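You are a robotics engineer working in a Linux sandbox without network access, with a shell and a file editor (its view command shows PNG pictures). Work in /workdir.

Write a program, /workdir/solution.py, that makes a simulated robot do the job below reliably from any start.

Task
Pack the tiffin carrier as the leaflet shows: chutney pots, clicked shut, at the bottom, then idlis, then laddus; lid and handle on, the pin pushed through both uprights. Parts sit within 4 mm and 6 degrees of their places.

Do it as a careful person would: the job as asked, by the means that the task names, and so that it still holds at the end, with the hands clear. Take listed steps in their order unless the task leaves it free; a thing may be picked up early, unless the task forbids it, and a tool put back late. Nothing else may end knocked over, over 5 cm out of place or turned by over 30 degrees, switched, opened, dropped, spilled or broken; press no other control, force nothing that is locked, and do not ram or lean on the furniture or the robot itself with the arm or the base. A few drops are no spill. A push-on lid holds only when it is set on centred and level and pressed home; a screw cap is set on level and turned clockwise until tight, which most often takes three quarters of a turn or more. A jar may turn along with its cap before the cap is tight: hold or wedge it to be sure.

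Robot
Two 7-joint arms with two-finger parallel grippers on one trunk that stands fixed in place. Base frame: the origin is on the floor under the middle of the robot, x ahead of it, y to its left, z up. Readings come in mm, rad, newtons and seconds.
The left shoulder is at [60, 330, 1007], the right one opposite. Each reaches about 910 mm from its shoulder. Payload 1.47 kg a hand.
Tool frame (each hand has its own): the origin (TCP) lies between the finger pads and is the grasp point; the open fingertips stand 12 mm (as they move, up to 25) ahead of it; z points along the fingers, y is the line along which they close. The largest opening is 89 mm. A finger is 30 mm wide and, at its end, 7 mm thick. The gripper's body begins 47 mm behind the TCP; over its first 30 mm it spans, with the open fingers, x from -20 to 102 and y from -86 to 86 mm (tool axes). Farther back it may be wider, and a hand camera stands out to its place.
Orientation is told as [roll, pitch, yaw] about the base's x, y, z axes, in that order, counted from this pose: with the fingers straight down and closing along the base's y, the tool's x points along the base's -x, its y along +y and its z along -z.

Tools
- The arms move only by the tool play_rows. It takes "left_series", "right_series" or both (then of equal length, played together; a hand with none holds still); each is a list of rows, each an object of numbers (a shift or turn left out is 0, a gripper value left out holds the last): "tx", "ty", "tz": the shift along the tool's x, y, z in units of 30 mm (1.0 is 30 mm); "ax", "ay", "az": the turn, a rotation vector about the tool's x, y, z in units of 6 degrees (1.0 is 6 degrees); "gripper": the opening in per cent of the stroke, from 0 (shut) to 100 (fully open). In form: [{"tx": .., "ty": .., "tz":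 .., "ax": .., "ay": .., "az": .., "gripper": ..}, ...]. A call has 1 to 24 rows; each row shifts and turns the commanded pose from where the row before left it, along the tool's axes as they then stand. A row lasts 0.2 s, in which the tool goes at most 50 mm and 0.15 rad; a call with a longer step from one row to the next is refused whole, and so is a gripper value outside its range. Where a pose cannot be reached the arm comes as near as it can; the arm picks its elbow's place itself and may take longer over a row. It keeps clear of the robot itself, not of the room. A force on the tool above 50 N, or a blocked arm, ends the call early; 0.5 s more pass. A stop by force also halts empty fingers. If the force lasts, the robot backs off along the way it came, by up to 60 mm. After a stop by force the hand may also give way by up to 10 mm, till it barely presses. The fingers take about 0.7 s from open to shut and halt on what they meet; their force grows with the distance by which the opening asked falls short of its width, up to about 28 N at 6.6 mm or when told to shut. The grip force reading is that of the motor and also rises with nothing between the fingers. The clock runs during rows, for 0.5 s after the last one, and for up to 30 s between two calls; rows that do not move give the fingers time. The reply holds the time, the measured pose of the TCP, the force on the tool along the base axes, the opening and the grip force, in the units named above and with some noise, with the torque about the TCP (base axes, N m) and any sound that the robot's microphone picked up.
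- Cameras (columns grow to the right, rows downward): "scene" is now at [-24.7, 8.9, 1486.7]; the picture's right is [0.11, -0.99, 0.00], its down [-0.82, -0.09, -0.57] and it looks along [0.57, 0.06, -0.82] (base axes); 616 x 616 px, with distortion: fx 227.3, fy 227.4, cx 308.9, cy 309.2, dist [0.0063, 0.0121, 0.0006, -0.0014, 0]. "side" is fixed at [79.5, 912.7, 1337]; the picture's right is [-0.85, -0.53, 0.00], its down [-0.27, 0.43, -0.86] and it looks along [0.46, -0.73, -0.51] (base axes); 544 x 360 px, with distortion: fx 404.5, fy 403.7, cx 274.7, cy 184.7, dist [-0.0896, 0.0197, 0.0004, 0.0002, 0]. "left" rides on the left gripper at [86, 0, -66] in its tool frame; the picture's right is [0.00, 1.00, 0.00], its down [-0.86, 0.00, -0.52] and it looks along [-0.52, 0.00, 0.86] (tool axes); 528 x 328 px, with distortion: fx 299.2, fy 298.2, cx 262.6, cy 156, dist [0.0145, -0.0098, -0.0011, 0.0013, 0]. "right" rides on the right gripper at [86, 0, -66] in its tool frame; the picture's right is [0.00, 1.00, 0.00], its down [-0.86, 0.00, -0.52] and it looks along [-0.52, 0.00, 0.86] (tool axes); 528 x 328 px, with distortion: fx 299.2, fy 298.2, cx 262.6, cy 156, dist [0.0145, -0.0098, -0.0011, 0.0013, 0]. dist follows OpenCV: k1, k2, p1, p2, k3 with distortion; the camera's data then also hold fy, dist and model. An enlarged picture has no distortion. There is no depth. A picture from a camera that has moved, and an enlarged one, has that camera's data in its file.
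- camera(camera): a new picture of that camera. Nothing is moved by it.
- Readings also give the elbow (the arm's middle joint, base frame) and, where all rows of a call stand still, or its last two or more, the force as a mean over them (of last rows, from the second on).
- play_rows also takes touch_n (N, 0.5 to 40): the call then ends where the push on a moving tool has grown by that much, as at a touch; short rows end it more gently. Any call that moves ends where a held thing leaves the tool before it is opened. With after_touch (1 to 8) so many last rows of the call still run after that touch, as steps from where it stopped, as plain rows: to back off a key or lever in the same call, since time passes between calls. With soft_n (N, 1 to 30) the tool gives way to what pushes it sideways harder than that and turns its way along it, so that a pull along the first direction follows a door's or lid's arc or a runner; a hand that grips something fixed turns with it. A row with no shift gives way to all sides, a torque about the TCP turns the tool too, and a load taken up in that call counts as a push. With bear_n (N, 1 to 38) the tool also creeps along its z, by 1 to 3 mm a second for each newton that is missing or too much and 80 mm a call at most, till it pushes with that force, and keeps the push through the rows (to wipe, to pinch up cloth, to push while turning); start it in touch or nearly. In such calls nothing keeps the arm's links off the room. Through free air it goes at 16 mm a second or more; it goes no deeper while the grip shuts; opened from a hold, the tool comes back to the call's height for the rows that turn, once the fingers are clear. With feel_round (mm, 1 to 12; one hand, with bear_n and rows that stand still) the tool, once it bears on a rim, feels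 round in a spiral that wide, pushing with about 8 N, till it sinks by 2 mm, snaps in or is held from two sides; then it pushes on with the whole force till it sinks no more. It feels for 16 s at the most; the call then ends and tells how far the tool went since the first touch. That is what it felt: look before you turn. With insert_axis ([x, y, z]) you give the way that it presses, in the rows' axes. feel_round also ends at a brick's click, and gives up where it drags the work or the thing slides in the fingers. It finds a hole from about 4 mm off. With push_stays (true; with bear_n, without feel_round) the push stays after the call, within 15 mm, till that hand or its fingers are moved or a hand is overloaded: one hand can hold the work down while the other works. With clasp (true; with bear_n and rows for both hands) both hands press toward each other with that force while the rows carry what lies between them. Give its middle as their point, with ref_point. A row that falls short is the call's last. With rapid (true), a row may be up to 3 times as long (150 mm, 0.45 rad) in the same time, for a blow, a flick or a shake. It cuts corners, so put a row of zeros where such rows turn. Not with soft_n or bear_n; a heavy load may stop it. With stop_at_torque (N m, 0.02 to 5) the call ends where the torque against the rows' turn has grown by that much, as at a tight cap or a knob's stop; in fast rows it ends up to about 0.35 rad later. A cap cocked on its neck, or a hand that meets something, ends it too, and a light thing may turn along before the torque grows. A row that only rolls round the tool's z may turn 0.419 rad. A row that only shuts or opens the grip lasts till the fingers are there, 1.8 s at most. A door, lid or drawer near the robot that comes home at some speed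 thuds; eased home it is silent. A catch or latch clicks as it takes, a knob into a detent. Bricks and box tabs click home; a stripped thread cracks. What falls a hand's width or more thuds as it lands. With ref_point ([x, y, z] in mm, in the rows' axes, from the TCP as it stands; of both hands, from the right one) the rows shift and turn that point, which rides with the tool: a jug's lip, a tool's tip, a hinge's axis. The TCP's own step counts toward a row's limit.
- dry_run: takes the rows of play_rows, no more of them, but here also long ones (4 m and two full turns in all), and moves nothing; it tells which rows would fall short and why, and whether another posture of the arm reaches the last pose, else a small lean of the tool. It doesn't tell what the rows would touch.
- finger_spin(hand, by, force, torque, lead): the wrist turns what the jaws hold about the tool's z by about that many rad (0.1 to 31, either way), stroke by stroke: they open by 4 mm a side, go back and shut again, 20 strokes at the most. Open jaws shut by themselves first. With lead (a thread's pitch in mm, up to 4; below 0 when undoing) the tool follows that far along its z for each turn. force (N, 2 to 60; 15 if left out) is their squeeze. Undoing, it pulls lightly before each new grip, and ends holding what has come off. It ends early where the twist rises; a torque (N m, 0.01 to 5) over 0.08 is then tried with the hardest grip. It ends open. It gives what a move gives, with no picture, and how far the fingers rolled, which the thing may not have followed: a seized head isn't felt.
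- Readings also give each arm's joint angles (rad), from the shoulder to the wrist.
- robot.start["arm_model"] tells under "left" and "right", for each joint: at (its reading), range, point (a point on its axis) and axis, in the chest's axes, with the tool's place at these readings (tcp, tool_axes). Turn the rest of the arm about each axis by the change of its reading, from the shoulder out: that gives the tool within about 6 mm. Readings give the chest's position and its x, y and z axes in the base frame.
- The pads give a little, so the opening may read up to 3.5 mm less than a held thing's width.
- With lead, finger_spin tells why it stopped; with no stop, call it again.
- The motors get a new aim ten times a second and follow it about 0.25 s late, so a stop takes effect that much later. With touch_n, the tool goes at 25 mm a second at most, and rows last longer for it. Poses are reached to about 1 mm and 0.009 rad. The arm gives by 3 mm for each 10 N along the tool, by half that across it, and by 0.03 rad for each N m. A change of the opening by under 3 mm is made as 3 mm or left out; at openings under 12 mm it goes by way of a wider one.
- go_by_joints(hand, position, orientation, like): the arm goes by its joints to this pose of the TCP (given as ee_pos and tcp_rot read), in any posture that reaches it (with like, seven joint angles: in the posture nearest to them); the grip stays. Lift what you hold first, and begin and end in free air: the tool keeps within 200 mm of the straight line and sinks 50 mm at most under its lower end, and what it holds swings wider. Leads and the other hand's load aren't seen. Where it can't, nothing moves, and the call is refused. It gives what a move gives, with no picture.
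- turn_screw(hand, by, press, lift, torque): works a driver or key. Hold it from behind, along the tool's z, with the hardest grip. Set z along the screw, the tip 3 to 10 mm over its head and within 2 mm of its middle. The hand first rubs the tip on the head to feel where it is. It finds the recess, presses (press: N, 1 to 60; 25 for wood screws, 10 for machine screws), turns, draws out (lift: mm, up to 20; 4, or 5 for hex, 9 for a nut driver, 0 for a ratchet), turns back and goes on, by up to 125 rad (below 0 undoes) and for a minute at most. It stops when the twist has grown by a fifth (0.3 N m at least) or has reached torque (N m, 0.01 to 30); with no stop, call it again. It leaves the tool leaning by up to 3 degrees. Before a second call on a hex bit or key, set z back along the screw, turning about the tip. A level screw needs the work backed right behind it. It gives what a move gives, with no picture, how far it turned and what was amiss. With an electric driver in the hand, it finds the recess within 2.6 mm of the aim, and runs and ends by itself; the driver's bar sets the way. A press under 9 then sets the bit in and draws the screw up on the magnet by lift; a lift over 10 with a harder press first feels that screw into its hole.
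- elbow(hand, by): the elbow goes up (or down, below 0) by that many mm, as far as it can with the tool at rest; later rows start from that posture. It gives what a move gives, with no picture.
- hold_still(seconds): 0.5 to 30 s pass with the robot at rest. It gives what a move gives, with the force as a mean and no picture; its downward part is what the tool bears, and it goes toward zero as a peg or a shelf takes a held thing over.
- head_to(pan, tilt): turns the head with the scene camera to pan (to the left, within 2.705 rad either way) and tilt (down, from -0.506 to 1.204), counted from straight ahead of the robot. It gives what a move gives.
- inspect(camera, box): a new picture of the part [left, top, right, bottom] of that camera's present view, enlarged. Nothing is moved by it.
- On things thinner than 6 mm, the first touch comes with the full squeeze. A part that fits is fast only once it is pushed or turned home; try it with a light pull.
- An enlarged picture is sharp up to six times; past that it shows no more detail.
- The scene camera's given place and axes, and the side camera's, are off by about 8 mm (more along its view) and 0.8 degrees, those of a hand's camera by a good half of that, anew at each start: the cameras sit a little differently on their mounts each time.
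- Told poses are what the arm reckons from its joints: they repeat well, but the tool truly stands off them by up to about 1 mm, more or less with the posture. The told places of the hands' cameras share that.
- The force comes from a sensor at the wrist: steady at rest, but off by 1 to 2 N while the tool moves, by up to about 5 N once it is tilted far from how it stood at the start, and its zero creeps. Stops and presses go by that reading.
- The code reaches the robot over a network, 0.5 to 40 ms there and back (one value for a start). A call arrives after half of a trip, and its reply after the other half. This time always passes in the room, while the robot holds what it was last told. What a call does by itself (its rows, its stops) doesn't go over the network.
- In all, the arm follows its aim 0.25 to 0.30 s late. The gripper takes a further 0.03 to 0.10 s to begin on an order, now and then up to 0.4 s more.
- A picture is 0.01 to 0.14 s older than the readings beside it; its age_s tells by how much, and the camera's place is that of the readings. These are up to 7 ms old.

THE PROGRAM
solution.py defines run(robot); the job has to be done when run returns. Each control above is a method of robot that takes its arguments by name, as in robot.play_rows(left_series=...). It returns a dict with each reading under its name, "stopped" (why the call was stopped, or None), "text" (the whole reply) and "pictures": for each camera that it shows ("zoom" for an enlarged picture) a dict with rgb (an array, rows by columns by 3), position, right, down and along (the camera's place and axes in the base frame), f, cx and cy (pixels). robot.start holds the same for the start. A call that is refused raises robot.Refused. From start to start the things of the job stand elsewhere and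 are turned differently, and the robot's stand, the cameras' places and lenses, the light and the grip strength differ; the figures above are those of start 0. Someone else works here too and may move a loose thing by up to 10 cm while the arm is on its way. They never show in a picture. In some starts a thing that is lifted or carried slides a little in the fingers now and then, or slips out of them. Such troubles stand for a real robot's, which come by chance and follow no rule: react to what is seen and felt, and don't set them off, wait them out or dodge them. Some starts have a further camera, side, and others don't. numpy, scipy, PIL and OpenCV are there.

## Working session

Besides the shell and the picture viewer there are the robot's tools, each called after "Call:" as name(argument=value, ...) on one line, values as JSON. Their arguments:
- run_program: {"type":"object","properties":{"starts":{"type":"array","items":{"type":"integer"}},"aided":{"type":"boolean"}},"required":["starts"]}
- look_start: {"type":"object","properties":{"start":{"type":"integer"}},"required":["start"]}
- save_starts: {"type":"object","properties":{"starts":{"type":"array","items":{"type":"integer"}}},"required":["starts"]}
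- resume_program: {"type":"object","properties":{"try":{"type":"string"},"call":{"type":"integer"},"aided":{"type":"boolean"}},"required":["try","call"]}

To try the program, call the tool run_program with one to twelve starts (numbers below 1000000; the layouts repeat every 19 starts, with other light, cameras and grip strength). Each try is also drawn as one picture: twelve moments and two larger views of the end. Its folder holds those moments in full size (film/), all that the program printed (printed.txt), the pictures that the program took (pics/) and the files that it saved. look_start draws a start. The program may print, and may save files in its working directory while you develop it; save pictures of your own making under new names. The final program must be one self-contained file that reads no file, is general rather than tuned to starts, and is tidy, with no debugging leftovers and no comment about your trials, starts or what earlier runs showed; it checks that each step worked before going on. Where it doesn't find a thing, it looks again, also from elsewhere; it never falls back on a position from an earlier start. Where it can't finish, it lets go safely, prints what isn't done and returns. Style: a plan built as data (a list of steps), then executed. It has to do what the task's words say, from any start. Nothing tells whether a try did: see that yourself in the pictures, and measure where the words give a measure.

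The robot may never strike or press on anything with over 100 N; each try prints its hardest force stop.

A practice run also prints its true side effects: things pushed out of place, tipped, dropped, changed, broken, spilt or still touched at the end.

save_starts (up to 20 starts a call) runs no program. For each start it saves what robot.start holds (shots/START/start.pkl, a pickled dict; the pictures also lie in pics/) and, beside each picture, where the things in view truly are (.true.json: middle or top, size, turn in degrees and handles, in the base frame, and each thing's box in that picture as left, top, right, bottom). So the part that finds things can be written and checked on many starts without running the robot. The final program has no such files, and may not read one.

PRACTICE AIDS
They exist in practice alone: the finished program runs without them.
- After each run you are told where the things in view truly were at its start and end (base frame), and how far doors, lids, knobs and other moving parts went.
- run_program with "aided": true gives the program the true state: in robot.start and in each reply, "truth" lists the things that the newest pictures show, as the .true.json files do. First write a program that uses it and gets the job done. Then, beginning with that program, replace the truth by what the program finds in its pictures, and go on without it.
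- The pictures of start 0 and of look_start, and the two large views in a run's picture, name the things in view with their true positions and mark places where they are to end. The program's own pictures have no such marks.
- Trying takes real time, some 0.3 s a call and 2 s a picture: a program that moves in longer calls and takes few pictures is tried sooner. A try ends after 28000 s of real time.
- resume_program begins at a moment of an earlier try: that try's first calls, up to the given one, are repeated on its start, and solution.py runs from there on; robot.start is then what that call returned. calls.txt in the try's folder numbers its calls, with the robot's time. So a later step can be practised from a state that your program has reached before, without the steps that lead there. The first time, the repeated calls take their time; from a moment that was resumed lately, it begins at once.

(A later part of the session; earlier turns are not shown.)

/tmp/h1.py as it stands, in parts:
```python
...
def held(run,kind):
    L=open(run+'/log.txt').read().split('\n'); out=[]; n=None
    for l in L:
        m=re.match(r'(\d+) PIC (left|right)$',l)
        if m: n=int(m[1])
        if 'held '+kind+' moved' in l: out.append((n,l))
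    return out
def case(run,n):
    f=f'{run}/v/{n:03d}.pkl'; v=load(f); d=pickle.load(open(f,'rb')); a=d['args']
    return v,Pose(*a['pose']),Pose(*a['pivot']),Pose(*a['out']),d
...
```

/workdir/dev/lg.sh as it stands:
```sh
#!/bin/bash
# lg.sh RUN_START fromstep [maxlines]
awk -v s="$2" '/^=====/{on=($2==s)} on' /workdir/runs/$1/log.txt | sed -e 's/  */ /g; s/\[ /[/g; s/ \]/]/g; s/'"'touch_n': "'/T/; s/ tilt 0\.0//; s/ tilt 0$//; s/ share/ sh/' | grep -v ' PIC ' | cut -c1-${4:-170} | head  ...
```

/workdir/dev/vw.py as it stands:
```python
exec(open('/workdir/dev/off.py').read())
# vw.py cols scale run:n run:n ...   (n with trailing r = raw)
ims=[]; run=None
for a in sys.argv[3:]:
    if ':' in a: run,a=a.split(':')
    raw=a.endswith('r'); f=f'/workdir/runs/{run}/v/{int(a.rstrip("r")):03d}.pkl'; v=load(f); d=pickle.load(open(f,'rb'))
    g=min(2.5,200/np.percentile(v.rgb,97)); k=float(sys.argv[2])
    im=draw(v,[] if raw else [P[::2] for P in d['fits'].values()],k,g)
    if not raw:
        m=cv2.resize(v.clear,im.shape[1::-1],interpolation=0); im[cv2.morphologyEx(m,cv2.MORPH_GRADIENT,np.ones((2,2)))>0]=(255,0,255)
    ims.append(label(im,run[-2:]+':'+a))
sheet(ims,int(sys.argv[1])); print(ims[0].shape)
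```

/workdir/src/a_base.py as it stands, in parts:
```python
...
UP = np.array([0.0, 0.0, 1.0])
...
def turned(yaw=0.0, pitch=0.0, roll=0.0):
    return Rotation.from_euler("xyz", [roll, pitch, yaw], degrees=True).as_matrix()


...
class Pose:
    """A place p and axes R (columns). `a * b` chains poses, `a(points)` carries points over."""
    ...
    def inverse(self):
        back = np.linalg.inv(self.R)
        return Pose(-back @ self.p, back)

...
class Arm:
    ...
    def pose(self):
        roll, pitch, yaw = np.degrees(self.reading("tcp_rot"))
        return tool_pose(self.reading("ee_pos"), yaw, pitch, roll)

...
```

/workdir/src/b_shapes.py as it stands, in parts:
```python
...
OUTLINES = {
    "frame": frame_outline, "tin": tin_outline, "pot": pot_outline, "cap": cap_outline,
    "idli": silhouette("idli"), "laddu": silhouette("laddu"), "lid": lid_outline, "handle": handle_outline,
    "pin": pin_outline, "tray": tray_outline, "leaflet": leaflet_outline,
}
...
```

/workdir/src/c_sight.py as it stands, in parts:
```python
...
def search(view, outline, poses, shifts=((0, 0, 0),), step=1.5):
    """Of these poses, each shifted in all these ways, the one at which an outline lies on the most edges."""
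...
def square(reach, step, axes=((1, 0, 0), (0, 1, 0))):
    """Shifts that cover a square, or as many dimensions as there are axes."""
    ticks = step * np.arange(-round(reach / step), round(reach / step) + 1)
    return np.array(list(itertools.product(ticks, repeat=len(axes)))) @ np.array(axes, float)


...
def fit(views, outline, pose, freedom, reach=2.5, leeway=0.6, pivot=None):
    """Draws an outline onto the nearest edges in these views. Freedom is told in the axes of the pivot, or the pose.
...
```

```bash
cd /workdir; dev/lg.sh 052_start100 19 100 170 | grep -v ' hold ' | grep -v 'fit lid' | awk '!/play r 1 t/'; python3 dev/vw.py 3 1 052_start94:610 629 675 052_start100:$(ls runs/052_start100/v | tail -1 | cut -c1-3) 2>&1 | tail -1; ls runs/052_start94/v | tail -75 | tr '\n' ' '
```

```text
===== 19 put the handle on try 0 call 536 t 822.9 cpu 72
 plan handle [442.5 -286.7 740.6] ('right', array([81.4, 0. , 0.]), array([-91.6, 0. , 0.]), np.float64(1.8)) 0.0 s
537 play r 5 t 824.7 [586.2 5.2 984.1] [-91.5 0.1 0.3] F [-0.5 -0.2 0.4] w 60.1 0.2 E242,-249,1228 
 fit upright [585.6 6.2 740.6] yaw -91.7 d [-0.1 -0.3 0.] sup 0.77 sh 1.00 ERR frame [-0.4 0.2 0.6] 0
540 play r 24 t 831.2 [420.3 -186.1 958.4] [99.4 -0.2 -0.1] F [-0.4 -0.2 -0.1] w 38.1 0.0 E31,-328,1303 
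542 play r 10 t 834.5 [442.3 -287.3 855.5] [81.6 -0.1 0.1] F [0. 0.5 0.2] w 38.1 0.1 E81,-326,1304 
 fit handle [442.4 -286.6 740.6] yaw 81.5 d [-0.1 0.1 0.] sup 0.77 sh 1.00 ERR handle [0.4 1.4 0.6] 0
545 play r 10 {T4.0} t 838.9 [442.5 -286.4 800.4] [81.6 -0.1 0.1] F [-0.1 -0.2 0.] w 38.1 0.1 E123,-323,1297 
 short -0.2
546 play r 2 t 840.5 [442.4 -286.4 800.4] [81.6 -0.1 0.1] F [-0.2 0.3 0.9] w 17.7 27.8 E123,-323,1297 
547 play r 5 t 842.0 [442.3 -286.4 855.8] [81.6 -0.1 0.1] F [0.2 0.1 -1.9] w 17.7 27.9 E81,-326,1304 
548 play r 6 t 843.8 [442.7 -286.8 993.5] [81.6 -0.1 0.1] F [-0.1 -0.2 -1.8] w 17.7 27.4 E22,-329,1302 
549 play r 24 t 849.2 [549.1 -37.7 993.1] [-130. -0.2 0.2] F [0. 0.3 -1.1] w 17.7 28.0 E194,-272,1266 
550 play r 6 t 850.9 [585.4 5.9 992.9] [-91.7 -0.3 0.] F [0. 0.3 -1.3] w 17.7 27.8 E244,-248,1227 
 held handle moved [0.1 -0.4 0.] turn [0. -1.1 1.] sure 0.39 ERR handle [-0.9 0.6 5.1] 1 tilt 2 WAS handle [-0.5 0.6 5.1] 0 tilt 2
 fit upright [585.5 6.4 740.6] yaw -91.7 d [0. 0. 0.] sup 0.00 sh 0.00 ERR frame [-0.5 0.4 0.6] 0
556 play r 12 {T4.0} t 857.0 [586.3 5. 957.4] [-92.6 0.8 0.6] F [-0.2 0.3 0.1] w 17.7 27.6 E240,-250,1229 ['stopped in row 10 ']
 short 3.0
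559 play r 8 {T4.0} t 860.0 [585.9 4. 957.6] [-92.8 0.9 -0.1] F [0.7 0.2 0.7] w 17.7 27.7 E240,-251,1228 ['stopped in row 4 ']
 short 3.2
562 play r 8 {T4.0} t 863.0 [585.8 5.8 957.6] [-92.3 0.7 -0.2] F [0.5 -0.9 -0.3] w 17.7 28.2 E243,-249,1228 ['stopped in row 5 ']
 short 3.2
565 play r 8 {T4.0} t 866.1 [586.7 5.3 957.8] [-92.6 1.3 0.5] F [-0.2 -0.4 -0.1] w 17.7 28.0 E239,-251,1230 ['stopped in row 5 ']
 short 3.4
568 play r 8 {T4.0} t 869.3 [584.8 5.1 957.4] [-92.6 0.7 0.3] F [0.5 -0.4 -0.2] w 17.7 27.8 E240,-250,1230 ['stopped in row 6 ']
 short 3.0
 held handle moved [0.1 0.3 -0.] turn [-0. -0.3 0.3] sure 0.40 ERR handle [0.3 0.5 4.7] 2 tilt 2 WAS handle [-0. 0.6 4.7] 1 tilt 2
 fit upright [584.9 5.8 740.6] yaw -91.7 d [0. 0. 0.] sup 0.00 sh 0.00 ERR frame [-0.1 0.8 0.6] 1
577 play r 12 {T4.0} t 877.5 [585.5 4.3 957.4] [-93. 1. 0.1] F [-0.3 0.1 0.7] w 17.7 28.2 E241,-251,1230 ['stopped in row 10 ']
 short 3.0
580 play r 8 {T4.0} t 880.7 [584.5 3.2 957.4] [-92.8 1.5 0.3] F [0.1 0.2 0.2] w 17.7 27.8 E237,-253,1233 ['stopped in row 6 ']
 short 3.0
583 play r 8 {T4.0} t 883.6 [584.7 5.2 957.4] [-92.8 1.1 0.] F [-0.2 -0.8 0.] w 17.7 27.7 E240,-251,1230 ['stopped in row 5 ']
 short 3.0
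586 play r 8 {T4.0} t 886.8 [586.6 4.7 957.5] [-92.8 1.2 0.] F [-0.2 0.2 0.4] w 17.7 27.9 E241,-251,1229 ['stopped in row 6 ']
 short 3.1
589 play r 8 {T4.0} t 889.9 [583.9 4.1 957.3] [-92.8 1.2 0.3] F [2.6 0.3 -0.4] w 17.7 27.9 E239,-251,1232 ['stopped in row 5 ']
 short 2.9
!!! TROUBLE the handle does not go down into its place
===== 19 put the handle on try 1 call 590 t 890.7 cpu 73
591 play r 4 t 892.0 [582.9 4.4 1038.3] [-92.8 1.2 0.] F [0.1 0.2 -1.9] w 17.7 27.9 E239,-245,1230 
592 play r 24 t 897.4 [420.7 -184.4 1039.7] [98.2 1.2 0.5] F [-0.1 0.3 -1.5] w 17.7 27.5 E22,-328,1302 
594 play r 12 t 901.2 [442.6 -284.9 854.8] [80.3 1.4 0.1] F [-0.5 -0.3 -1.2] w 17.7 28.0 E83,-324,1304 
595 play r 12 {T4.0} t 904.1 [442.4 -284.8 805.9] [80.4 1.4 0.1] F [0. 0.3 -1.6] w 17.7 27.6 E119,-322,1299 ['stopped in row 9 ']
 short 5.5
596 play r 2 t 905.3 [442.5 -284.8 806.] [80.4 1.4 0.1] F [0. 0.2 0.2] w 33.5 0.0 E119,-322,1299 
597 play r 5 t 906.9 [443.2 -285.1 861.1] [80.3 0.9 0.1] F [-0.1 -0.1 -0.1] w 33.5 0.0 E79,-324,1304 
598 play r 5 t 908.4 [442.3 -285. 959.1] [80.4 0.9 0.1] F [-0.1 0. -0.4] w 33.5 0.1 E32,-327,1303 
599 play r 15 t 912.0 [379.8 -340.8 1199.4] [119.6 -0.1 0.] F [-0.2 0.6 -0.5] w 33.5 0.1 E-13,-344,1295 
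 fit upright [584.1 6. 740.6] yaw -93.7 d [0. -0.2 0.] sup 0.62 sh 0.33 ERR frame [0.1 1. 0.6] -1
 plan handle [445.7 -286.3 740.6] ('right', array([-99.5, 0. , 0.]), array([86.3, 0. , 0.]), np.float64(1.7)) 0.1 s
603 play r 14 t 920.8 [584.4 5.9 984.2] [86.4 0.1 -0.2] F [-0.1 0. 0.] w 59.5 0.0 E235,-241,1229 
 fit upright [583.8 6. 740.6] yaw -92.8 d [0.1 -0.1 0.] sup 0.59 sh 1.00 ERR frame [-0.2 1. 0.6] 0
606 play r 24 t 927.3 [440.7 -164.6 961.7] [-107.6 0.4 0.] F [0.5 0.3 0.] w 37.5 0.1 E53,-314,1304 
607 play r 4 t 928.7 [420.8 -187.5 958.7] [-84.8 0. 0.1] F [-0.1 0.3 -0.2] w 37.5 0.1 E29,-321,1303 
608 play r 10 t 931.2 [444.8 -285.4 855.3] [-99.6 0.2 -0.2] F [0. 0. 0.3] w 37.5 0.0 E84,-324,1304 
 fit handle [445.3 -287.1 740.6] yaw 80.5 d [-0.4 0.7 0.] sup 0.76 sh 1.00 ERR handle [0.3 -0.1 0.6] 1
611 play r 10 {T4.0} t 935.6 [444.8 -287.3 800.8] [-99.6 0.2 -0.1] F [-0.2 0.3 0.2] w 37.5 0.0 E123,-323,1297 
(328, 528, 3)
612.pkl 629.pkl 631.pkl 656.pkl 657.pkl 658.pkl 662.pkl 667.pkl 673.pkl 674.pkl 675.pkl 678.pkl 681.pkl 684.pkl 687.pkl 691.pkl 695.pkl 699.pkl 702.pkl 706.pkl 710.pkl 711.pkl 712.pkl 715.pkl 718.pkl 721.pkl 724.pkl 729.pkl 733.pkl 737.pkl 741.pkl 743.pkl 744.pkl 745.pkl 748.pkl 751.pkl 754.pkl 757.pkl 762.pkl 765.pkl 770.pkl 774.pkl 775.pkl 776.pkl 779.pkl 782.pkl 785.pkl 788.pkl 793.pkl 796.pkl 801.pkl 805.pkl 806.pkl 807.pkl 810.pkl 813.pkl 816.pkl 819.pkl 823.pkl 827.pkl 831.pkl 835.pkl 842.pkl 846.pkl 847.pkl 848.pkl 851.pkl 854.pkl 857.pkl 860.pkl 864.pkl 868.pkl 872.pkl 875.pkl 880.pkl 
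```

```bash
cd /workdir; cat src/d_scan.py
```

```text
# ---------------------------------------------------------------- finding things

@dataclass(eq=False)
class Thing:
    kind: str
    pose: Pose
    packed: bool = False                       # it is part of the carrier
    checked: bool = False                      # it has been seen to sit in its place there
    shut: bool = False                         # a pot whose cap has clicked

    @property
    def solids(self):
        return [self.pose(cloud) for cloud in SOLIDS[self.kind]]

    @property
    def footprint(self):
        return cv2.convexHull(np.vstack(self.solids)[:, :2].astype(np.float32))

    def gap_to(self, place):
        """How far a place lies outside of the thing, seen from above."""
        return -cv2.pointPolygonTest(self.footprint, (float(place[0]), float(place[1])), True)


@dataclass(frozen=True)
class Sign:
    """The patch of colour that gives a kind of thing away."""
    colour: str
    half_size: tuple                           # a radius, or half a length and half a width
    height: float
    count: int = 1                             # how many such things there are
    yaws: tuple = (0,)                         # how the patch may be turned
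    doubt: tuple = (8.0, 0.0)                  # how far off (mm, degrees) the patch may tell the pose
    origin: tuple = (0, 0, 0)                  # the thing's origin, from the table under the patch
    sure: float = 0.5                          # the share of its outline that has to lie on edges


SIGNS = {
    "leaflet": Sign("pale", (16, LEAFLET[1]), 0, yaws=tuple(range(-30, 31, 3)), doubt=(10, 4), origin=(-16, 0, 0), sure=0.4),
    "tray": Sign("tray", TRAY[:2], TRAY[2], yaws=tuple(range(0, 180, 6)), doubt=(8, 4), sure=0.2),
    "tin": Sign("pale", (56,), TIN_HEIGHT, 3, doubt=(12, 90)),
    "lid": Sign("pale", (58,), 6, doubt=(12, 0), sure=0.55),
    "frame": Sign("pale", (60,), FRAME_FLOOR, doubt=(12, 90), sure=0.55),
    "cap": Sign("cap", (25,), 5, 3),
    "laddu": Sign("laddu", (19,), 21, 3, origin=(0, 0, TRAY_FLOOR)),
    "pot": Sign("pot", (20,), POT_HEIGHT, 3, doubt=(5, 0), sure=0.25),
    "idli": Sign("pale", (24,), 16, 3, origin=(0, 0, TRAY_FLOOR), sure=0.65),
    "handle": Sign("black", (30, 10), BAR_HEIGHT, yaws=tuple(range(0, 180, 10)), doubt=(21, 12), sure=0.45),
    "pin": Sign("black", (9,), 16, doubt=(9, 180), origin=(0, 0, 16), sure=0.5),
}


def colour_chart(views, chart, colour, z):
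    """Where that colour lies at height z, and where any of the views sees."""
    seen = np.array([view.from_above(chart, z, view.clear) for view in views])
    found = np.array([view.from_above(chart, z, view.coloured(colour)) for view in views])
    return found.sum(0) / (seen.sum(0) + 1e-3) * seen.max(0), seen.max(0)


def table_top(views, z):
    """The corners of the table's top, as far as the views show it."""
    chart = Chart([100, -900], [1000, 900], 4.0)
    green = (colour_chart(views, chart, "table", z)[0] > 0.5).astype(np.uint8)
    patches = cv2.findContours(cv2.morphologyEx(green, cv2.MORPH_OPEN, disc_kernel(2)),
                               cv2.RETR_EXTERNAL, cv2.CHAIN_APPROX_NONE)[0]
    if not patches:
        raise Trouble("the table is not in sight")
    hull = cv2.convexHull(max(patches, key=cv2.contourArea))
    return chart.place(hull[:, 0], z)


def patches(views, sign, top, most):
    """Poses over the table at which a patch of the sign's colour and shape shows, the best first."""
    chart, z = Chart(top.min(0) - 40, top.max(0) + 40, 2.0 if min(sign.half_size) < 15 else 3.0), top[0, 2]
    found, seen = colour_chart(views, chart, sign.colour, z + sign.height)
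    ticks = chart.scale * np.arange(-(n := int(np.linalg.norm(sign.half_size) / chart.scale) + 5), n + 1)
    cells, scores = np.dstack(np.meshgrid(ticks, ticks)), []
    for yaw in sign.yaws:
        flat = np.abs(cells @ turned(yaw)[:2, :2])
        outside = (np.linalg.norm(flat, axis=-1, keepdims=True) if len(sign.half_size) == 1 else flat) - sign.half_size
        inner, outer = (cv2.filter2D(found, -1, kernel) / np.maximum(cv2.filter2D(seen, -1, kernel), 0.6 * kernel.sum())
                        for kernel in (np.float32(outside.max(-1) < 0), np.float32(np.abs(outside.max(-1) - 7) < 5)))
        scores.append(inner - 0.7 * outer)
    over_table = cv2.fillConvexPoly(np.zeros(chart.shape, np.uint8), np.int32((top[:, :2] - chart.low) / chart.scale), 1)
    away_from_ends = cv2.erode(over_table, np.ones((1 + 2 * int(sign.height / chart.scale), 1)))
    best, poses = np.max(scores, 0) * away_from_ends, []
    while len(poses) < most and best.max() > 0.2:
        row, column = np.unravel_index(best.argmax(), best.shape)
        yaw = sign.yaws[np.argmax([score[row, column] for score in scores])]
        poses.append(standing(chart.place([column, row], z), yaw) * Pose(sign.origin))
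        cv2.circle(best, (int(column), int(row)), int(1.3 * max(sign.half_size) / chart.scale), 0, -1)
    return poses


def best_view(views, points):
    return max(views, key=lambda view: view.shows(points).mean() / view.grain(points.mean(0)) ** 0.2)


def colour_share(views, kind, pose):
    """How much of the thing's telling patch has its colour, as far as it is in view."""
    sign = SIGNS[kind]
    spots = pose(0.6 * square(1.0, 0.25) * [sign.half_size[0], sign.half_size[-1], 0] + sign.height * UP - sign.origin)
    coloured = sum(sample(view.coloured(sign.colour), view.pixels(spots)).sum() for view in views)
    return (coloured + 1) / (sum(view.shows(spots).sum() for view in views) + 1)


def centre(views, outline, pose, reach):
    """Fits a round outline that lies within reach of that pose, at its height; in doubt it has not moved."""
    view, step = best_view(views, pose(outline(1e4 * UP)[:, :3])), float(np.clip(reach / 5, 1.5, 3.0))
    shifts = square(reach, step)
    found = search(view, outline, [pose], shifts[np.linalg.norm(shifts, axis=1) < reach + 4.0], step)
    found = search(view, outline, [found], square(step, step / 3), step / 3)
    near, far = (fit(views, outline, start, UNTURNED, step / 1.5) for start in (pose, found))
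    return near if near[1] > far[1] - 0.045 and near[2] > 0.5 * far[2] else far


def locate(views, kind, pose, reach, turn):
    """Measures a thing that lies within reach (mm) and turn (degrees) of that pose; also returns how sure that is."""
    outline, view = OUTLINES[kind], best_view(views, pose(np.vstack(SOLIDS[kind])[::10]))
    step = float(np.clip(reach / 5, 1.5, 3.0))
    if kind in ROUND:
        pose, support, share = centre(views, outline, pose, reach)
    elif kind in TWO_PARTS:
        pose, support, _ = centre(views, TWO_PARTS[kind][0], pose, reach)
        if support < 0.4:
            return pose, 0.0
        pose, support, share = fit(views, outline, search(view, TWO_PARTS[kind][1], spun(pose, turn)), ON_TABLE, 1.5)
    else:
        pose, support, share = fit(views, outline, search(view, outline, spun(pose, turn), square(reach, step), step), ON_TABLE)
    return pose, support * min(1.0, 4 * share * len(views), 4 * colour_share(views, kind, pose))


def in_fingers(view, kind, pose, pivot):
    """Measures a held thing, which may have slid or have turned about the pivot's y; also returns how sure that is."""
    outline, freedom = OUTLINES[kind], np.array([3, 1, 3, 1, 8, 1]) * (1, 1, 1, kind == "tin", 1, kind not in ROUND)
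    pitches = [pivot * Pose([0, 0, 0], turned(pitch=pitch)) * pivot.inverse() * pose for pitch in range(-24, 25, 4)]
    far = search(view, outline, pitches, square(9.0, 1.5, [pivot.R[:, 0], UP]))
    unmoved, near, far = (fit([view], outline, start, free, 1.5, 0.4, pivot) for start, free in (
        (pose, freedom * (1, 1, 0, 1, kind not in SMALL, 1)), (pose, freedom), (far, freedom)))
    moved = far if far[1] > near[1] + 0.05 else near
    slight = (moved[0] * pose.inverse())(pivot.p)[2] > pivot.p[2] - 2.0 and moved[0].angle_to(pose) < 3.0
    found, support, _ = unmoved if slight or moved[1] < unmoved[1] + (0.06 if kind in SMALL else 0.15) else moved
    return found, support * min(1.0, 4 * colour_share([view], kind, found))


def lying_pin(beside, above, pose):
    """Measures the pin from two sides; it may lie lower or higher than that pose, and tipped."""
    pose = search(above, shaft_outline, spun(pose, 6.0, 0.5), square(15.0, 0.75, [pose.R[:, 1]]), 0.75)
    pitches = [pose * Pose([0, 0, 0], turned(pitch=pitch)) for pitch in np.arange(-15, 15.1, 0.5)]
    pose = search(beside, shaft_outline, pitches, square(15.0, 0.75, [unit(above.camera.p - pose([75, 0, 0]))]), 0.75)
    pose = search(above, pin_outline, [pose], square(15.0, 0.75, [pose.R[:, 0]]), 0.75)
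    pose, support, _ = fit([beside, above], pin_outline, pose, (3, 3, 3, 0, 3, 2), 1.5)
    if support < 0.4:
        raise Trouble("the pin is not seen clearly")
    return pose


def scan(views, top, wanted, known=()):
    """The things that the views show over top, besides the known ones; wanted tells how many of each kind."""
    def vacant(pose):
        return all(other.gap_to(pose.p) > 0 for other in [*known, *things]
                   if other.kind != "tray" and (other.kind != "tin" or kind not in SMALL))

    things = []
    for kind, count in wanted.items():
        sign = SIGNS[kind]
        guesses = patches(views, sign, top, count + (5 if sign.colour in ("pale", "black") else 1)) if count else []
        found = [locate(views, kind, guess, *sign.doubt) for guess in guesses if vacant(guess)]
        for pose, sureness in sorted(found, key=lambda candidate: -candidate[1]):
            if sureness > sign.sure and count and vacant(pose):
                things.append(Thing(kind, pose))
                count -= 1
                for view in views if kind == "leaflet" else ():
                    view.hide(things[-1].solids, 3.0)
    return things
```

```bash
cd /workdir; grep -H 'held handle' runs/05*/log.txt runs/04[0-2]*/log.txt | sed -e 's/runs.//; s/.log.txt: *held handle//; s/  */ /g; s/\[ /[/g; s/ \]/]/g; s/handle//g' | awk '!/tilt 0$/ || /sure 0.[012]/' | cut -c1-170; echo; grep -H 'held handle' runs/05*/log.txt runs/04[0-2]*/log.txt | grep -o 'sure [0-9.]*' | sort | uniq -c | awk '{printf "%s:%s ",$3,$1}'; echo; grep -h 'plan handle' runs/05*/log.txt runs/04[0-2]*/log.txt | sed -e 's/.*array(\[\(.*\)\]), np.*/\1/' | awk -F, '{print $2+0,$3+0}' | sort | uniq -c
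```

```text
050_start63 moved [-0.2 -0. 0.] turn [-0. -1.6 -0.3] sure 0.45 ERR  [0.3 0.9 4.8] 0 tilt 1 WAS  [0.3 1.1 4.7] 1 tilt 1
050_start83 moved [-1.1 0. -0.] turn [-0. 0.2 1.2] sure 0.29 ERR  [0.9 -0.3 4.1] 2 tilt 3 WAS  [0.8 -1.4 4.1] 0 tilt 3
050_start83 moved [0.1 -0.2 0.] turn [-0. -0.9 0.7] sure 0.40 ERR  [0.6 -0.3 4.4] 3 tilt 3 WAS  [0.9 -0.2 4.4] 2 tilt 3
052_start100 moved [0.1 -0.4 0.] turn [0. -1.1 1.] sure 0.39 ERR  [-0.9 0.6 5.1] 1 tilt 2 WAS  [-0.5 0.6 5.1] 0 tilt 2
052_start100 moved [0.1 0.3 -0.] turn [-0. -0.3 0.3] sure 0.40 ERR  [0.3 0.5 4.7] 2 tilt 2 WAS  [-0. 0.6 4.7] 1 tilt 2
052_start100 moved [-0.3 -0.9 0.] turn [-0. 1.4 0.4] sure 0.30 ERR  [-0.9 1.6 7.2] 1 tilt 3 WAS  [-1.8 2. 7.2] 0 tilt 3
052_start100 moved [3.5 -0.1 -3.8] turn [-0. -1.5 0.2] sure 0.42 ERR  [0.6 6.1 4.7] 0 tilt 3 WAS  [0.3 2.6 8.5] 0 tilt 3
052_start94 moved [-0.6 0. -0.] turn [0. 0.1 0.2] sure 0.28 ERR  [-1.6 0.6 3.1] 1 tilt 4 WAS  [-1.6 0. 3.1] 0 tilt 4
052_start94 moved [0.2 0.8 0.] turn [0. -0.7 -1.] sure 0.42 ERR  [-0.3 0.2 2.8] -1 tilt 3 WAS  [-1.1 0.4 2.8] -0 tilt 3
040_start50 moved [0.1 0. 0.] turn [0. 0.5 0.8] sure 0.32 ERR  [1.9 -1.6 2.6] 1 tilt 3 WAS  [1.8 -1.6 2.6] 1 tilt 3
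041_start41 moved [-0.1 0.1 0.] turn [-0. 1. -0.1] sure 0.55 ERR  [0.3 -0.7 -0.2] 0 tilt 1 WAS  [0.2 -0.8 -0.2] 0 tilt 1
042_start55 moved [-1.2 0.1 0.] turn [-0. 1.6 -1.4] sure 0.60 ERR  [0.7 -0.7 0.2] 0 tilt 1 WAS  [0.6 -1.9 0.2] 2 tilt 1
042_start58 moved [-1. -0.7 0.] turn [-0. 1.1 0.2] sure 0.58 ERR  [0.8 0.1 -0.8] -0 tilt 1 WAS  [0.2 1.1 -0.8] -0 tilt 1

0.28:1 0.29:1 0.30:1 0.32:1 0.39:1 0.40:2 0.42:2 0.44:2 0.45:2 0.46:5 0.47:7 0.48:3 0.49:3 0.50:1 0.51:3 0.52:4 0.53:4 0.54:2 0.55:5 0.56:1 0.57:2 0.58:2 0.60:1 0.62:1 
      4 -10 -10
      3 -10 0
      2 0 -10
     39 0 0
      7 0 10
      3 10 0
      5 10 10
```

```bash
cd /workdir; python3 dev/vw.py 2 1 052_start94:610 629 674 706 2>&1 | tail -1
```

```text
(328, 528, 3)
```

View /tmp/a.png

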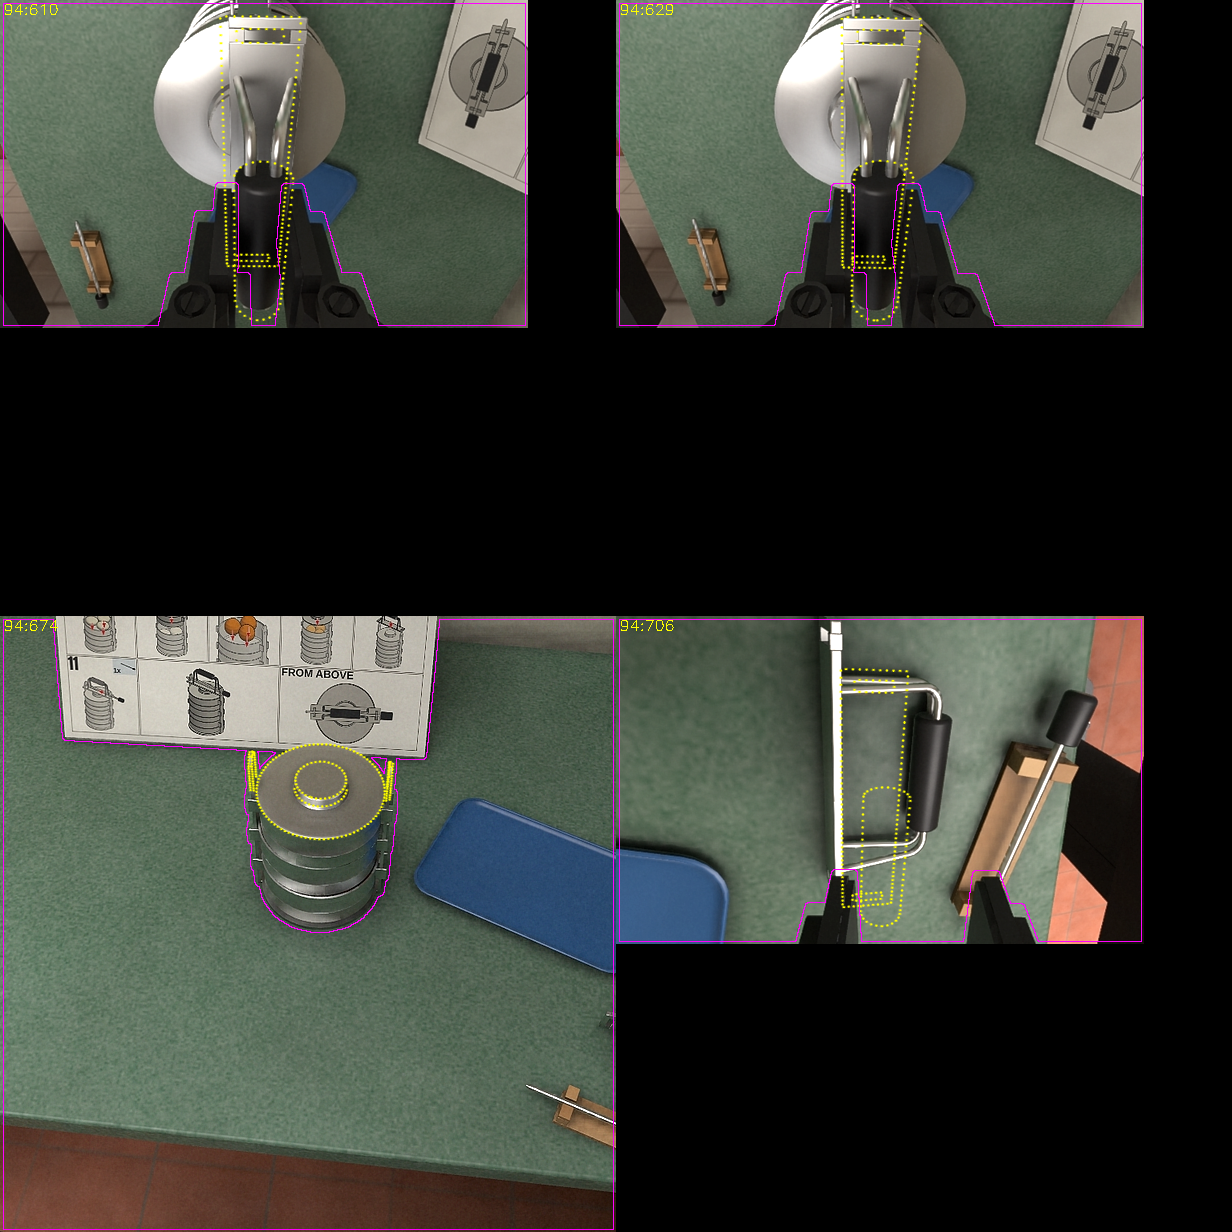

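```bash
cd /workdir; cat /tmp/h1.py; cat dev/off.py
```

```text
exec(open('/workdir/dev/off.py').read())
import re
np.set_printoptions(precision=1,suppress=True,linewidth=200)
def held(run,kind):
    L=open(run+'/log.txt').read().split('\n'); out=[]; n=None
    for l in L:
        m=re.match(r'(\d+) PIC (left|right)$',l)
        if m: n=int(m[1])
        if 'held '+kind+' moved' in l: out.append((n,l))
    return out
def case(run,n):
    f=f'{run}/v/{n:03d}.pkl'; v=load(f); d=pickle.load(open(f,'rb')); a=d['args']
    return v,Pose(*a['pose']),Pose(*a['pivot']),Pose(*a['out']),d
if __name__=='__main__':
    ims=[]
    for run,k in (('050_start58',0),('050_start63',1),('050_start83',0),('050_start83',2)):
        run='/workdir/runs/'+run; n,l=held(run,'handle')[k]; v,pose,pivot,out,d=case(run,n)
        g=min(2.5,200/np.percentile(v.rgb,97))
        ims.append(label(draw(v,[],1.3,g),run[-2:])); im=draw(v,[pose(handle_outline(pose.inverse()(v.camera.p))[::2,:3])],1.3,g)
        for q in (v.pixels(out(handle_outline(out.inverse()(v.camera.p))[::2,:3]))+.5)*1.3-.5: cv2.circle(im,tuple(int(a) for a in q),1,(0,0,255),-1)
        ims.append(im)
    sheet(ims,2)
import sys,pickle,glob,json; sys.path.insert(0,'/workdir')
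exec(''.join(open(f).read() for f in sorted(glob.glob('/workdir/src/*.py')))+open('/workdir/dev/dbg.py').read())
def load(f):
    d=pickle.load(open(f if f.endswith('.pkl') else f+'.pkl','rb')); R=d['tR']
    v=View(dict(rgb=d['rgb'],position=d['tC'],right=R[:,0],down=R[:,1],along=R[:,2],f=d['f'],cx=d['c'][0],cy=d['c'][1])); v.camera=Pose(d['C'],d['R'])
    if d['tool'] is not None: v.tool=Pose(*d['tool']); v.opening=d['opening']
    v.table=d.get('table')
    if d.get('clear') is not None: v.clear=d['clear']
    return v
def startview(i,c):
    p=pickle.load(open(f'/workdir/shots/{i}/start.pkl','rb'))['pictures'][c]
    K=np.array([[p['f'],0,p['cx']],[0,p['fy'],p['cy']],[0,0,1]]); K2=K.copy(); K2[1,1]=p['f']
    return View(dict(p,rgb=cv2.undistort(p['rgb'],K,p['dist'],None,K2)))
def draw(v,lines,k=2,gain=1.0,col=(0,255,255)):
    im=cv2.resize(np.clip(v.rgb[:,:,::-1]*gain,0,255).astype(np.uint8),None,fx=k,fy=k,interpolation=cv2.INTER_CUBIC)
    for P in lines:
        for q in (v.pixels(np.atleast_2d(P))+.5)*k-.5:
            if abs(q).max()<1e4: cv2.circle(im,tuple(int(a) for a in (q*16).round()),10,col,-1,cv2.LINE_AA,4)
    return im
def sheet(ims,cols,out='/tmp/a.png'):
    H=max(i.shape[0] for i in ims);W=max(i.shape[1] for i in ims); M=np.zeros((-(-len(ims)//cols)*H,cols*W,3),np.uint8)
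    for k,i in enumerate(ims): M[k//cols*H:k//cols*H+i.shape[0],k%cols*W:k%cols*W+i.shape[1]]=i if i.ndim==3 else i[...,None]
    cv2.imwrite(out,M)
def label(im,t):
    im=np.ascontiguousarray(im); cv2.putText(im,str(t),(3,14),0,0.5,(0,255,255),1); return im
def gradn(v,P,Tn,sig=0.8):
    if not hasattr(v,'_g'):
        L=cv2.GaussianBlur(np.log(v.rgb+10),(0,0),sig); v._g=(cv2.Sobel(L,-1,1,0)/8,cv2.Sobel(L,-1,0,1)/8)
    a=v.pixels(P); t=v.pixels(P+Tn)-a; t/=np.linalg.norm(t,axis=-1,keepdims=True); a=a.astype(np.float32)
    gx,gy=(cv2.remap(g,a[...,0],a[...,1],cv2.INTER_LINEAR) for g in v._g)
    return np.sqrt(((gx*t[...,1:]-gy*t[...,:1])**2).mean(-1))
def rzmap(vs,c,rs,zs):
    th=np.radians(np.arange(0,360,3)); out=np.zeros((len(zs),len(rs)))
    for i,z in enumerate(zs):
        P=np.stack([c[0]+np.outer(rs,np.cos(th)),c[1]+np.outer(rs,np.sin(th)),np.full((len(rs),len(th)),z)],-1); T=np.stack([-np.sin(th),np.cos(th),0*th],-1)*.1
        out[i]=sum(np.tanh(gradn(v,P,T)/.05).mean(1) for v in vs)/len(vs)
    return out
def plane(v,O,ax,ay,w,h,k,gain=1.5,step=5):
    O,ax,ay=map(np.array,(O,ax,ay)); U,V=np.meshgrid(np.arange(w[0],w[1],1/k),np.arange(h[0],h[1],1/k))
    uv=v.pixels(O+U[...,None]*ax+V[...,None]*ay).astype(np.float32)
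    im=np.clip(cv2.remap(v.rgb,uv[...,0],uv[...,1],cv2.INTER_CUBIC)[:,:,::-1]*gain,0,255).astype(np.uint8).copy()
    for a in range(int(np.ceil(w[0]/step))*step,int(w[1]),step):
        x=int((a-w[0])*k); cv2.putText(im,str(a),(x-8,im.shape[0]-3),0,.35,(0,255,255))
        for b in range(int(np.ceil(h[0]/step))*step,int(h[1]),step): cv2.circle(im,(x,int((b-h[0])*k)),1,(0,255,255),-1)
    for b in range(int(np.ceil(h[0]/step))*step,int(h[1]),step): cv2.putText(im,str(b),(0,int((b-h[0])*k)+4),0,.35,(0,255,255))
    return im

def show(v,items,k=1,gain=1.0):
    return draw(v,[p(o(p.inverse()(v.camera.p))[::2,:3]) for o,p in items],k,gain)
SETS=sorted(glob.glob('/workdir/runs/013_*'))+['/workdir/runs/012_start22']
import os
NAMES={'frame':'frame','tin':'tin','pot':'pot','idli':'idli','laddu':'laddu','lid':'lid','handle':'handle','pin':'pin'}
def truths(things):
    out=[]
    for t in things:
        k=[n for n in NAMES if n in t['name'].split()]
        if not k: continue
        k=k[0]; c=np.array([*t['centre'][:2],t['foot_top_z'][0]],float); y=t['yaw']
        if k=='pin': y=y-90; c[2]=t['centre'][2]
        out.append((k,standing(c,y)))
    return out
def calview(d,name,side,cal):
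    v=load(f'{d}/{name}'); p,R,z,col=cal[d,side]; v.camera=v.told*Pose(p,R); v.table=col; return v
def hide_fingers(v):
    v.hide([v.tool(block(*b,100)) for b in finger_boxes(v.opening)])
```

```bash
cd /workdir; cat > /tmp/h2.py <<'E'
__name__='x'; exec(open('/tmp/h1.py').read())
def inf(view, kind, pose, pivot, roll):
    outline, freedom = OUTLINES[kind], np.array([3, 1, 3, roll, 8, 1.0])
    pitches = [pivot * Pose([0, 0, 0], turned(pitch=pitch,roll=r)) * pivot.inverse() * pose for pitch in range(-24, 25, 4) for r in ((-4,0,4) if roll else (0,))]
    far = search(view, outline, pitches, square(9.0, 1.5, [pivot.R[:, 0], UP]))
    r=[fit([view], outline, start, free, 1.5, 0.4, pivot) for start, free in ((pose, freedom * (1, 1, 0, 1, 1, 1)), (pose, freedom), (far, freedom))]
    return r
for run in sorted(glob.glob('/workdir/runs/05*')):
    for n,l in held(run,'handle'):
        if 'tilt 0' in l and int(run[-1])%3: continue
        try: v,pose,pivot,out,d=case(run,n)
        except Exception as e: continue
        T=d['truth']; T=T['things'] if isinstance(T,dict) else T; t=[t for t in T if 'handle' in t['name']]
        print(run[-11:],n,(np.array(t[0]['centre'])-pose([0,0,29.5]),t[0]['tilt']) if t else '')
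        for roll in (0,4):
            print('    ',' | '.join(f"{pivot.R.T@((p*pose.inverse())(pivot.p)-pivot.p)} {np.degrees(pivot.R.T@Rotation.from_matrix(p.R@pose.R.T).as_rotvec())} {su:.2f}" for p,su,_ in inf(v,'handle',pose,pivot,roll)))
E
python3 /tmp/h2.py | sed 's/  */ /g; s/\[ /[/g; s/ \]/]/g'
```

```text
050_start63 587 (array([0.1, -0.7, -0.5]), 0)
 [0.8 0.4 0.] [-0. 1. 0.4] 0.55 | [1.9 0.3 -2.] [-0. 2.1 0.3] 0.59 | [2.1 0.3 -2.2] [-0. 2.4 0.2] 0.60
 [0.8 -0. 0.] [0.5 1. 0.4] 0.55 | [1.9 -0.1 -2.] [0.5 2.1 0.3] 0.59 | [2. -0. -2.1] [0.4 2.3 0.3] 0.60
050_start63 607 (array([-0.2, -1. , -3.2]), 1)
 [-1.5 -0. 0.] [-0. -1.6 -0.3] 0.45 | [-0.2 0.2 -2.9] [-0. -0.4 -0.2] 0.51 | [0.8 0.2 -4.8] [0. 0.6 -0.3] 0.58
 [-1.5 0.1 0.] [-0.2 -1.6 -0.3] 0.45 | [-0. 0.1 -3.] [0.2 -0.2 -0.1] 0.52 | [1.1 -0.3 -4.9] [0.7 1. -0.2] 0.60
050_start63 651 (array([0.4, 0.2, -0.2]), 0)
 [0.8 -0.1 0.] [0. 1.2 0.3] 0.55 | [1.1 -0.2 -0.9] [0. 1.5 0.2] 0.56 | [1.8 -0.2 -2.5] [0. 2.4 0.2] 0.59
 [0.7 0.2 0.] [-0.7 1. 0.1] 0.56 | [1. 0.3 -0.8] [-0.7 1.4 0.1] 0.56 | [1.7 0.1 -2.4] [-0.5 2.2 0.1] 0.58
050_start79 559 (array([0. , 0.3, 0.4]), 0)
 [0.9 -0.3 0.] [-0. 1.4 -0.] 0.58 | [1.2 -0.3 -0.5] [-0. 1.7 -0.] 0.58 | [1. -0.3 -0.] [-0. 1.5 -0.] 0.58
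 [0.9 -0.1 0.] [-0.3 1.4 -0.] 0.58 | [1.2 -0.1 -0.5] [-0.2 1.7 -0.1] 0.58 | [1. -0. -0.] [-0.3 1.5 -0.] 0.58
050_start83 560 (array([-0.9, 1.4, -2.6]), 3)
 [-1. 0. -0.] [-0. 0.2 1.2] 0.29 | [-1. -0. -0.4] [-0. 0.1 1.2] 0.28 | [8.8 -1. -6.3] [0.2 23.8 -1.] 0.29
 [-1.1 -0. 0.] [-0.3 0. 1.6] 0.31 | [-1. -0.1 -0.3] [-0. 0.1 1.4] 0.30 | [2.9 -0.4 -8.2] [-3.4 4.4 -0.3] 0.51
050_start83 580 (array([-1. , 0. , -2.9]), 3)
 [-0.7 -0.2 0.] [-0. -0.9 0.7] 0.40 | [-0.4 -0.2 -0.7] [0. -0.6 0.7] 0.40 | [-0.4 -0.2 -0.7] [0. -0.6 0.7] 0.40
 [-0.6 -0.2 -0.] [-0.6 -0.8 0.3] 0.42 | [-0.2 -0.2 -0.8] [-0.7 -0.5 0.3] 0.42 | [-3.7 0.4 -6.9] [-3.9 23.8 0.9] 0.29
050_start83 625 (array([0.6, -0.6, -0.4]), 0)
 [0.6 0. 0.] [0. 0.6 0.3] 0.57 | [1. 0.1 -0.8] [0. 0.9 0.4] 0.57 | [2.6 0. -3.4] [-0. 3. 0.3] 0.57
 [0.6 -0.1 0.] [0.1 0.6 0.3] 0.57 | [0.9 -0.1 -0.7] [0.2 0.8 0.4] 0.58 | [2.6 -0. -3.4] [0.2 3. 0.4] 0.56
52_start100 552 (array([0.4, -0.7, -3.6]), 2)
 [-0.8 -0.4 -0.] [0. -1.1 1.] 0.39 | [-0.5 -0.6 -1.1] [0. -0.8 0.8] 0.40 | [4.6 -0.8 -3.6] [0. 7.8 -0.2] 0.39
 [-0.7 -0.3 0.] [-0.5 -0.9 0.7] 0.38 | [-0.3 0.2 -1.4] [-1.5 -0.6 0.4] 0.40 | [2.9 -0.1 -7.9] [4.7 3.6 0.2] 0.37
52_start100 572 (array([-0.2, -0.5, -3.2]), 2)
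 [-0.2 0.3 0.] [-0. -0.3 0.3] 0.40 | [0.6 0.1 -1.7] [0. 0.6 0.1] 0.42 | [0.9 -0.1 -4.7] [0. 0.4 0.2] 0.41
 [-0.2 0. 0.] [0.6 -0.4 0.4] 0.41 | [0.6 0. -1.6] [0.1 0.6 0.1] 0.42 | [0.7 0. -4.8] [-0.8 0.1 -0.3] 0.43
52_start100 633 (array([1.9, -2. , -4.7]), 3)
 [0.9 -0.9 0.] [-0. 1.4 0.4] 0.30 | [0.4 -0.8 0.9] [-0. 2.4 0.2] 0.28 | [7.2 -0.2 -1.] [0.1 22.8 -0.3] 0.31
 [0.9 -0.1 0.] [-1. 1.3 0.4] 0.31 | [1. -0. 0.6] [-1. 2.4 0.2] 0.30 | [7.2 -0.2 -0.9] [-0.3 22.9 -0.5] 0.32
52_start100 653 (array([-0.2, -2.8, -5.]), 3)
 [-1. 0.3 0.] [0. -0.4 -0.1] 0.19 | [2.2 -0.1 -3.8] [-0. -1.5 0.2] 0.42 | [6.1 0.3 -0.3] [-0.2 23.3 0.7] 0.29
 [-0.2 -0.3 0.] [0.8 0. -0.] 0.19 | [2.1 0. -3.8] [-0.2 -1.6 0.2] 0.42 | [6.1 0.3 -0.4] [-0.1 23.5 0.6] 0.30
52_start100 678 (array([0.1, -1.2, -0.8]), 0)
 [0.7 -0. -0.] [-0. 1.1 -0.] 0.51 | [1.5 -0.2 -1.7] [-0. 1.9 -0.2] 0.53 | [5.5 0. -7.4] [-0. 7.4 0.] 0.45
 [0.7 -0. -0.] [-0. 1.1 -0.] 0.51 | [1.5 -0.2 -1.7] [0. 1.9 -0.1] 0.53 | [5.3 -0.1 -7.5] [0.2 7. 0.1] 0.45
052_start86 589 (array([-0.1, 0.8, -0.2]), 0)
 [0.6 -0.2 0.] [-0. 1. 0.2] 0.46 | [1.7 -0. -1.9] [0. 2.2 0.4] 0.48 | [3.9 0.1 -8.1] [-0. 5.6 0.3] 0.41
 [0.6 0.1 0.] [-0.4 1. 0.1] 0.46 | [1.7 -0.1 -1.9] [0.1 2.2 0.5] 0.48 | [4. -0.4 -7.8] [0.7 5.9 0.2] 0.45
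052_start89 632 (array([0.8, 0.6, 0.1]), 0)
 [-0. 0.7 0.] [-0. 0.4 0.5] 0.48 | [0. 0.7 -0.1] [-0. 0.4 0.5] 0.49 | [3.6 0.5 -6.5] [-0. 4.8 0.2] 0.54
 [-0. 0.1 0.] [0.7 0.4 0.5] 0.49 | [0. -0.2 -0.3] [1.1 0.4 0.5] 0.49 | [3.8 0.8 -6.7] [-0.6 5.1 -0.] 0.57
052_start90 573 (array([0.2, 0.7, 0.1]), 0)
 [0.9 0.1 0.] [0. 1.3 0.4] 0.47 | [0.7 0.1 0.2] [0. 1.1 0.4] 0.44 | [3.1 -0.2 -3.9] [-0. 4.1 0.1] 0.49
 [0.9 -0. 0.] [0.2 1.3 0.4] 0.47 | [0.7 -0.2 0.2] [0.4 1. 0.4] 0.46 | [3.1 -0.1 -3.9] [-0.1 4.1 0.1] 0.49
052_start93 563 (array([0.1, 0.1, 0.]), 0)
 [0.5 0.9 0.] [-0. 1.1 -0.8] 0.44 | [1.4 0.8 -2.2] [-0. 2.2 -1.] 0.49 | [6.8 0.5 -3.3] [-0. 11. 0.2] 0.38
 [0.6 -0.3 0.] [1.6 1.2 -0.6] 0.45 | [1.7 -0. -2.9] [1.1 2.5 -0.9] 0.48 | [6.9 -0.2 -3.7] [0.9 11.1 0.2] 0.40
052_start94 610 (array([1.7, -0. , -1.6]), 4)
 [-0.5 0. 0.] [0. 0.1 0.2] 0.28 | [-0.1 0.1 -1.1] [-0. 0.4 0.2] 0.29 | [7.5 -0.4 -9.5] [0.1 15. -0.6] 0.27
 [-0.6 0.2 -0.] [-0.6 -0. -0.] 0.28 | [-0.1 0.3 -1.2] [-0.5 0.3 0.] 0.29 | [1.9 0.1 -4.8] [3.5 2.6 0.3] 0.55
052_start94 629 (array([1.1, -0.6, -2.3]), 3)
 [-0.4 0.8 0.] [0. -0.7 -1.] 0.42 | [-0.2 0.9 -0.6] [0. -0.6 -0.9] 0.43 | [7.6 -0.8 -8.6] [0.1 13.3 -0.6] 0.31
 [-0.3 0.2 0.] [1.1 -0.6 -0.6] 0.47 | [0.2 0.3 -1.] [1.3 -0.2 -0.5] 0.44 | [6.3 0.4 1.5] [-4.6 19.4 0.3] 0.36
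052_start99 589 (array([-0.6, 2.6, -0.4]), 0)
 [-0.1 -0.1 0.] [0. 0.9 0.5] 0.44 | [0.6 -0.2 -1.6] [0. 1.6 0.3] 0.46 | [2.9 -0. -5.8] [-0. 4.4 0.4] 0.47
 [-0.2 -0.2 0.] [0.1 0.8 0.5] 0.45 | [0.6 -0.2 -1.7] [-0.1 1.6 0.3] 0.46 | [3. 0.2 -5.9] [-0.6 4.5 0.3] 0.50
```

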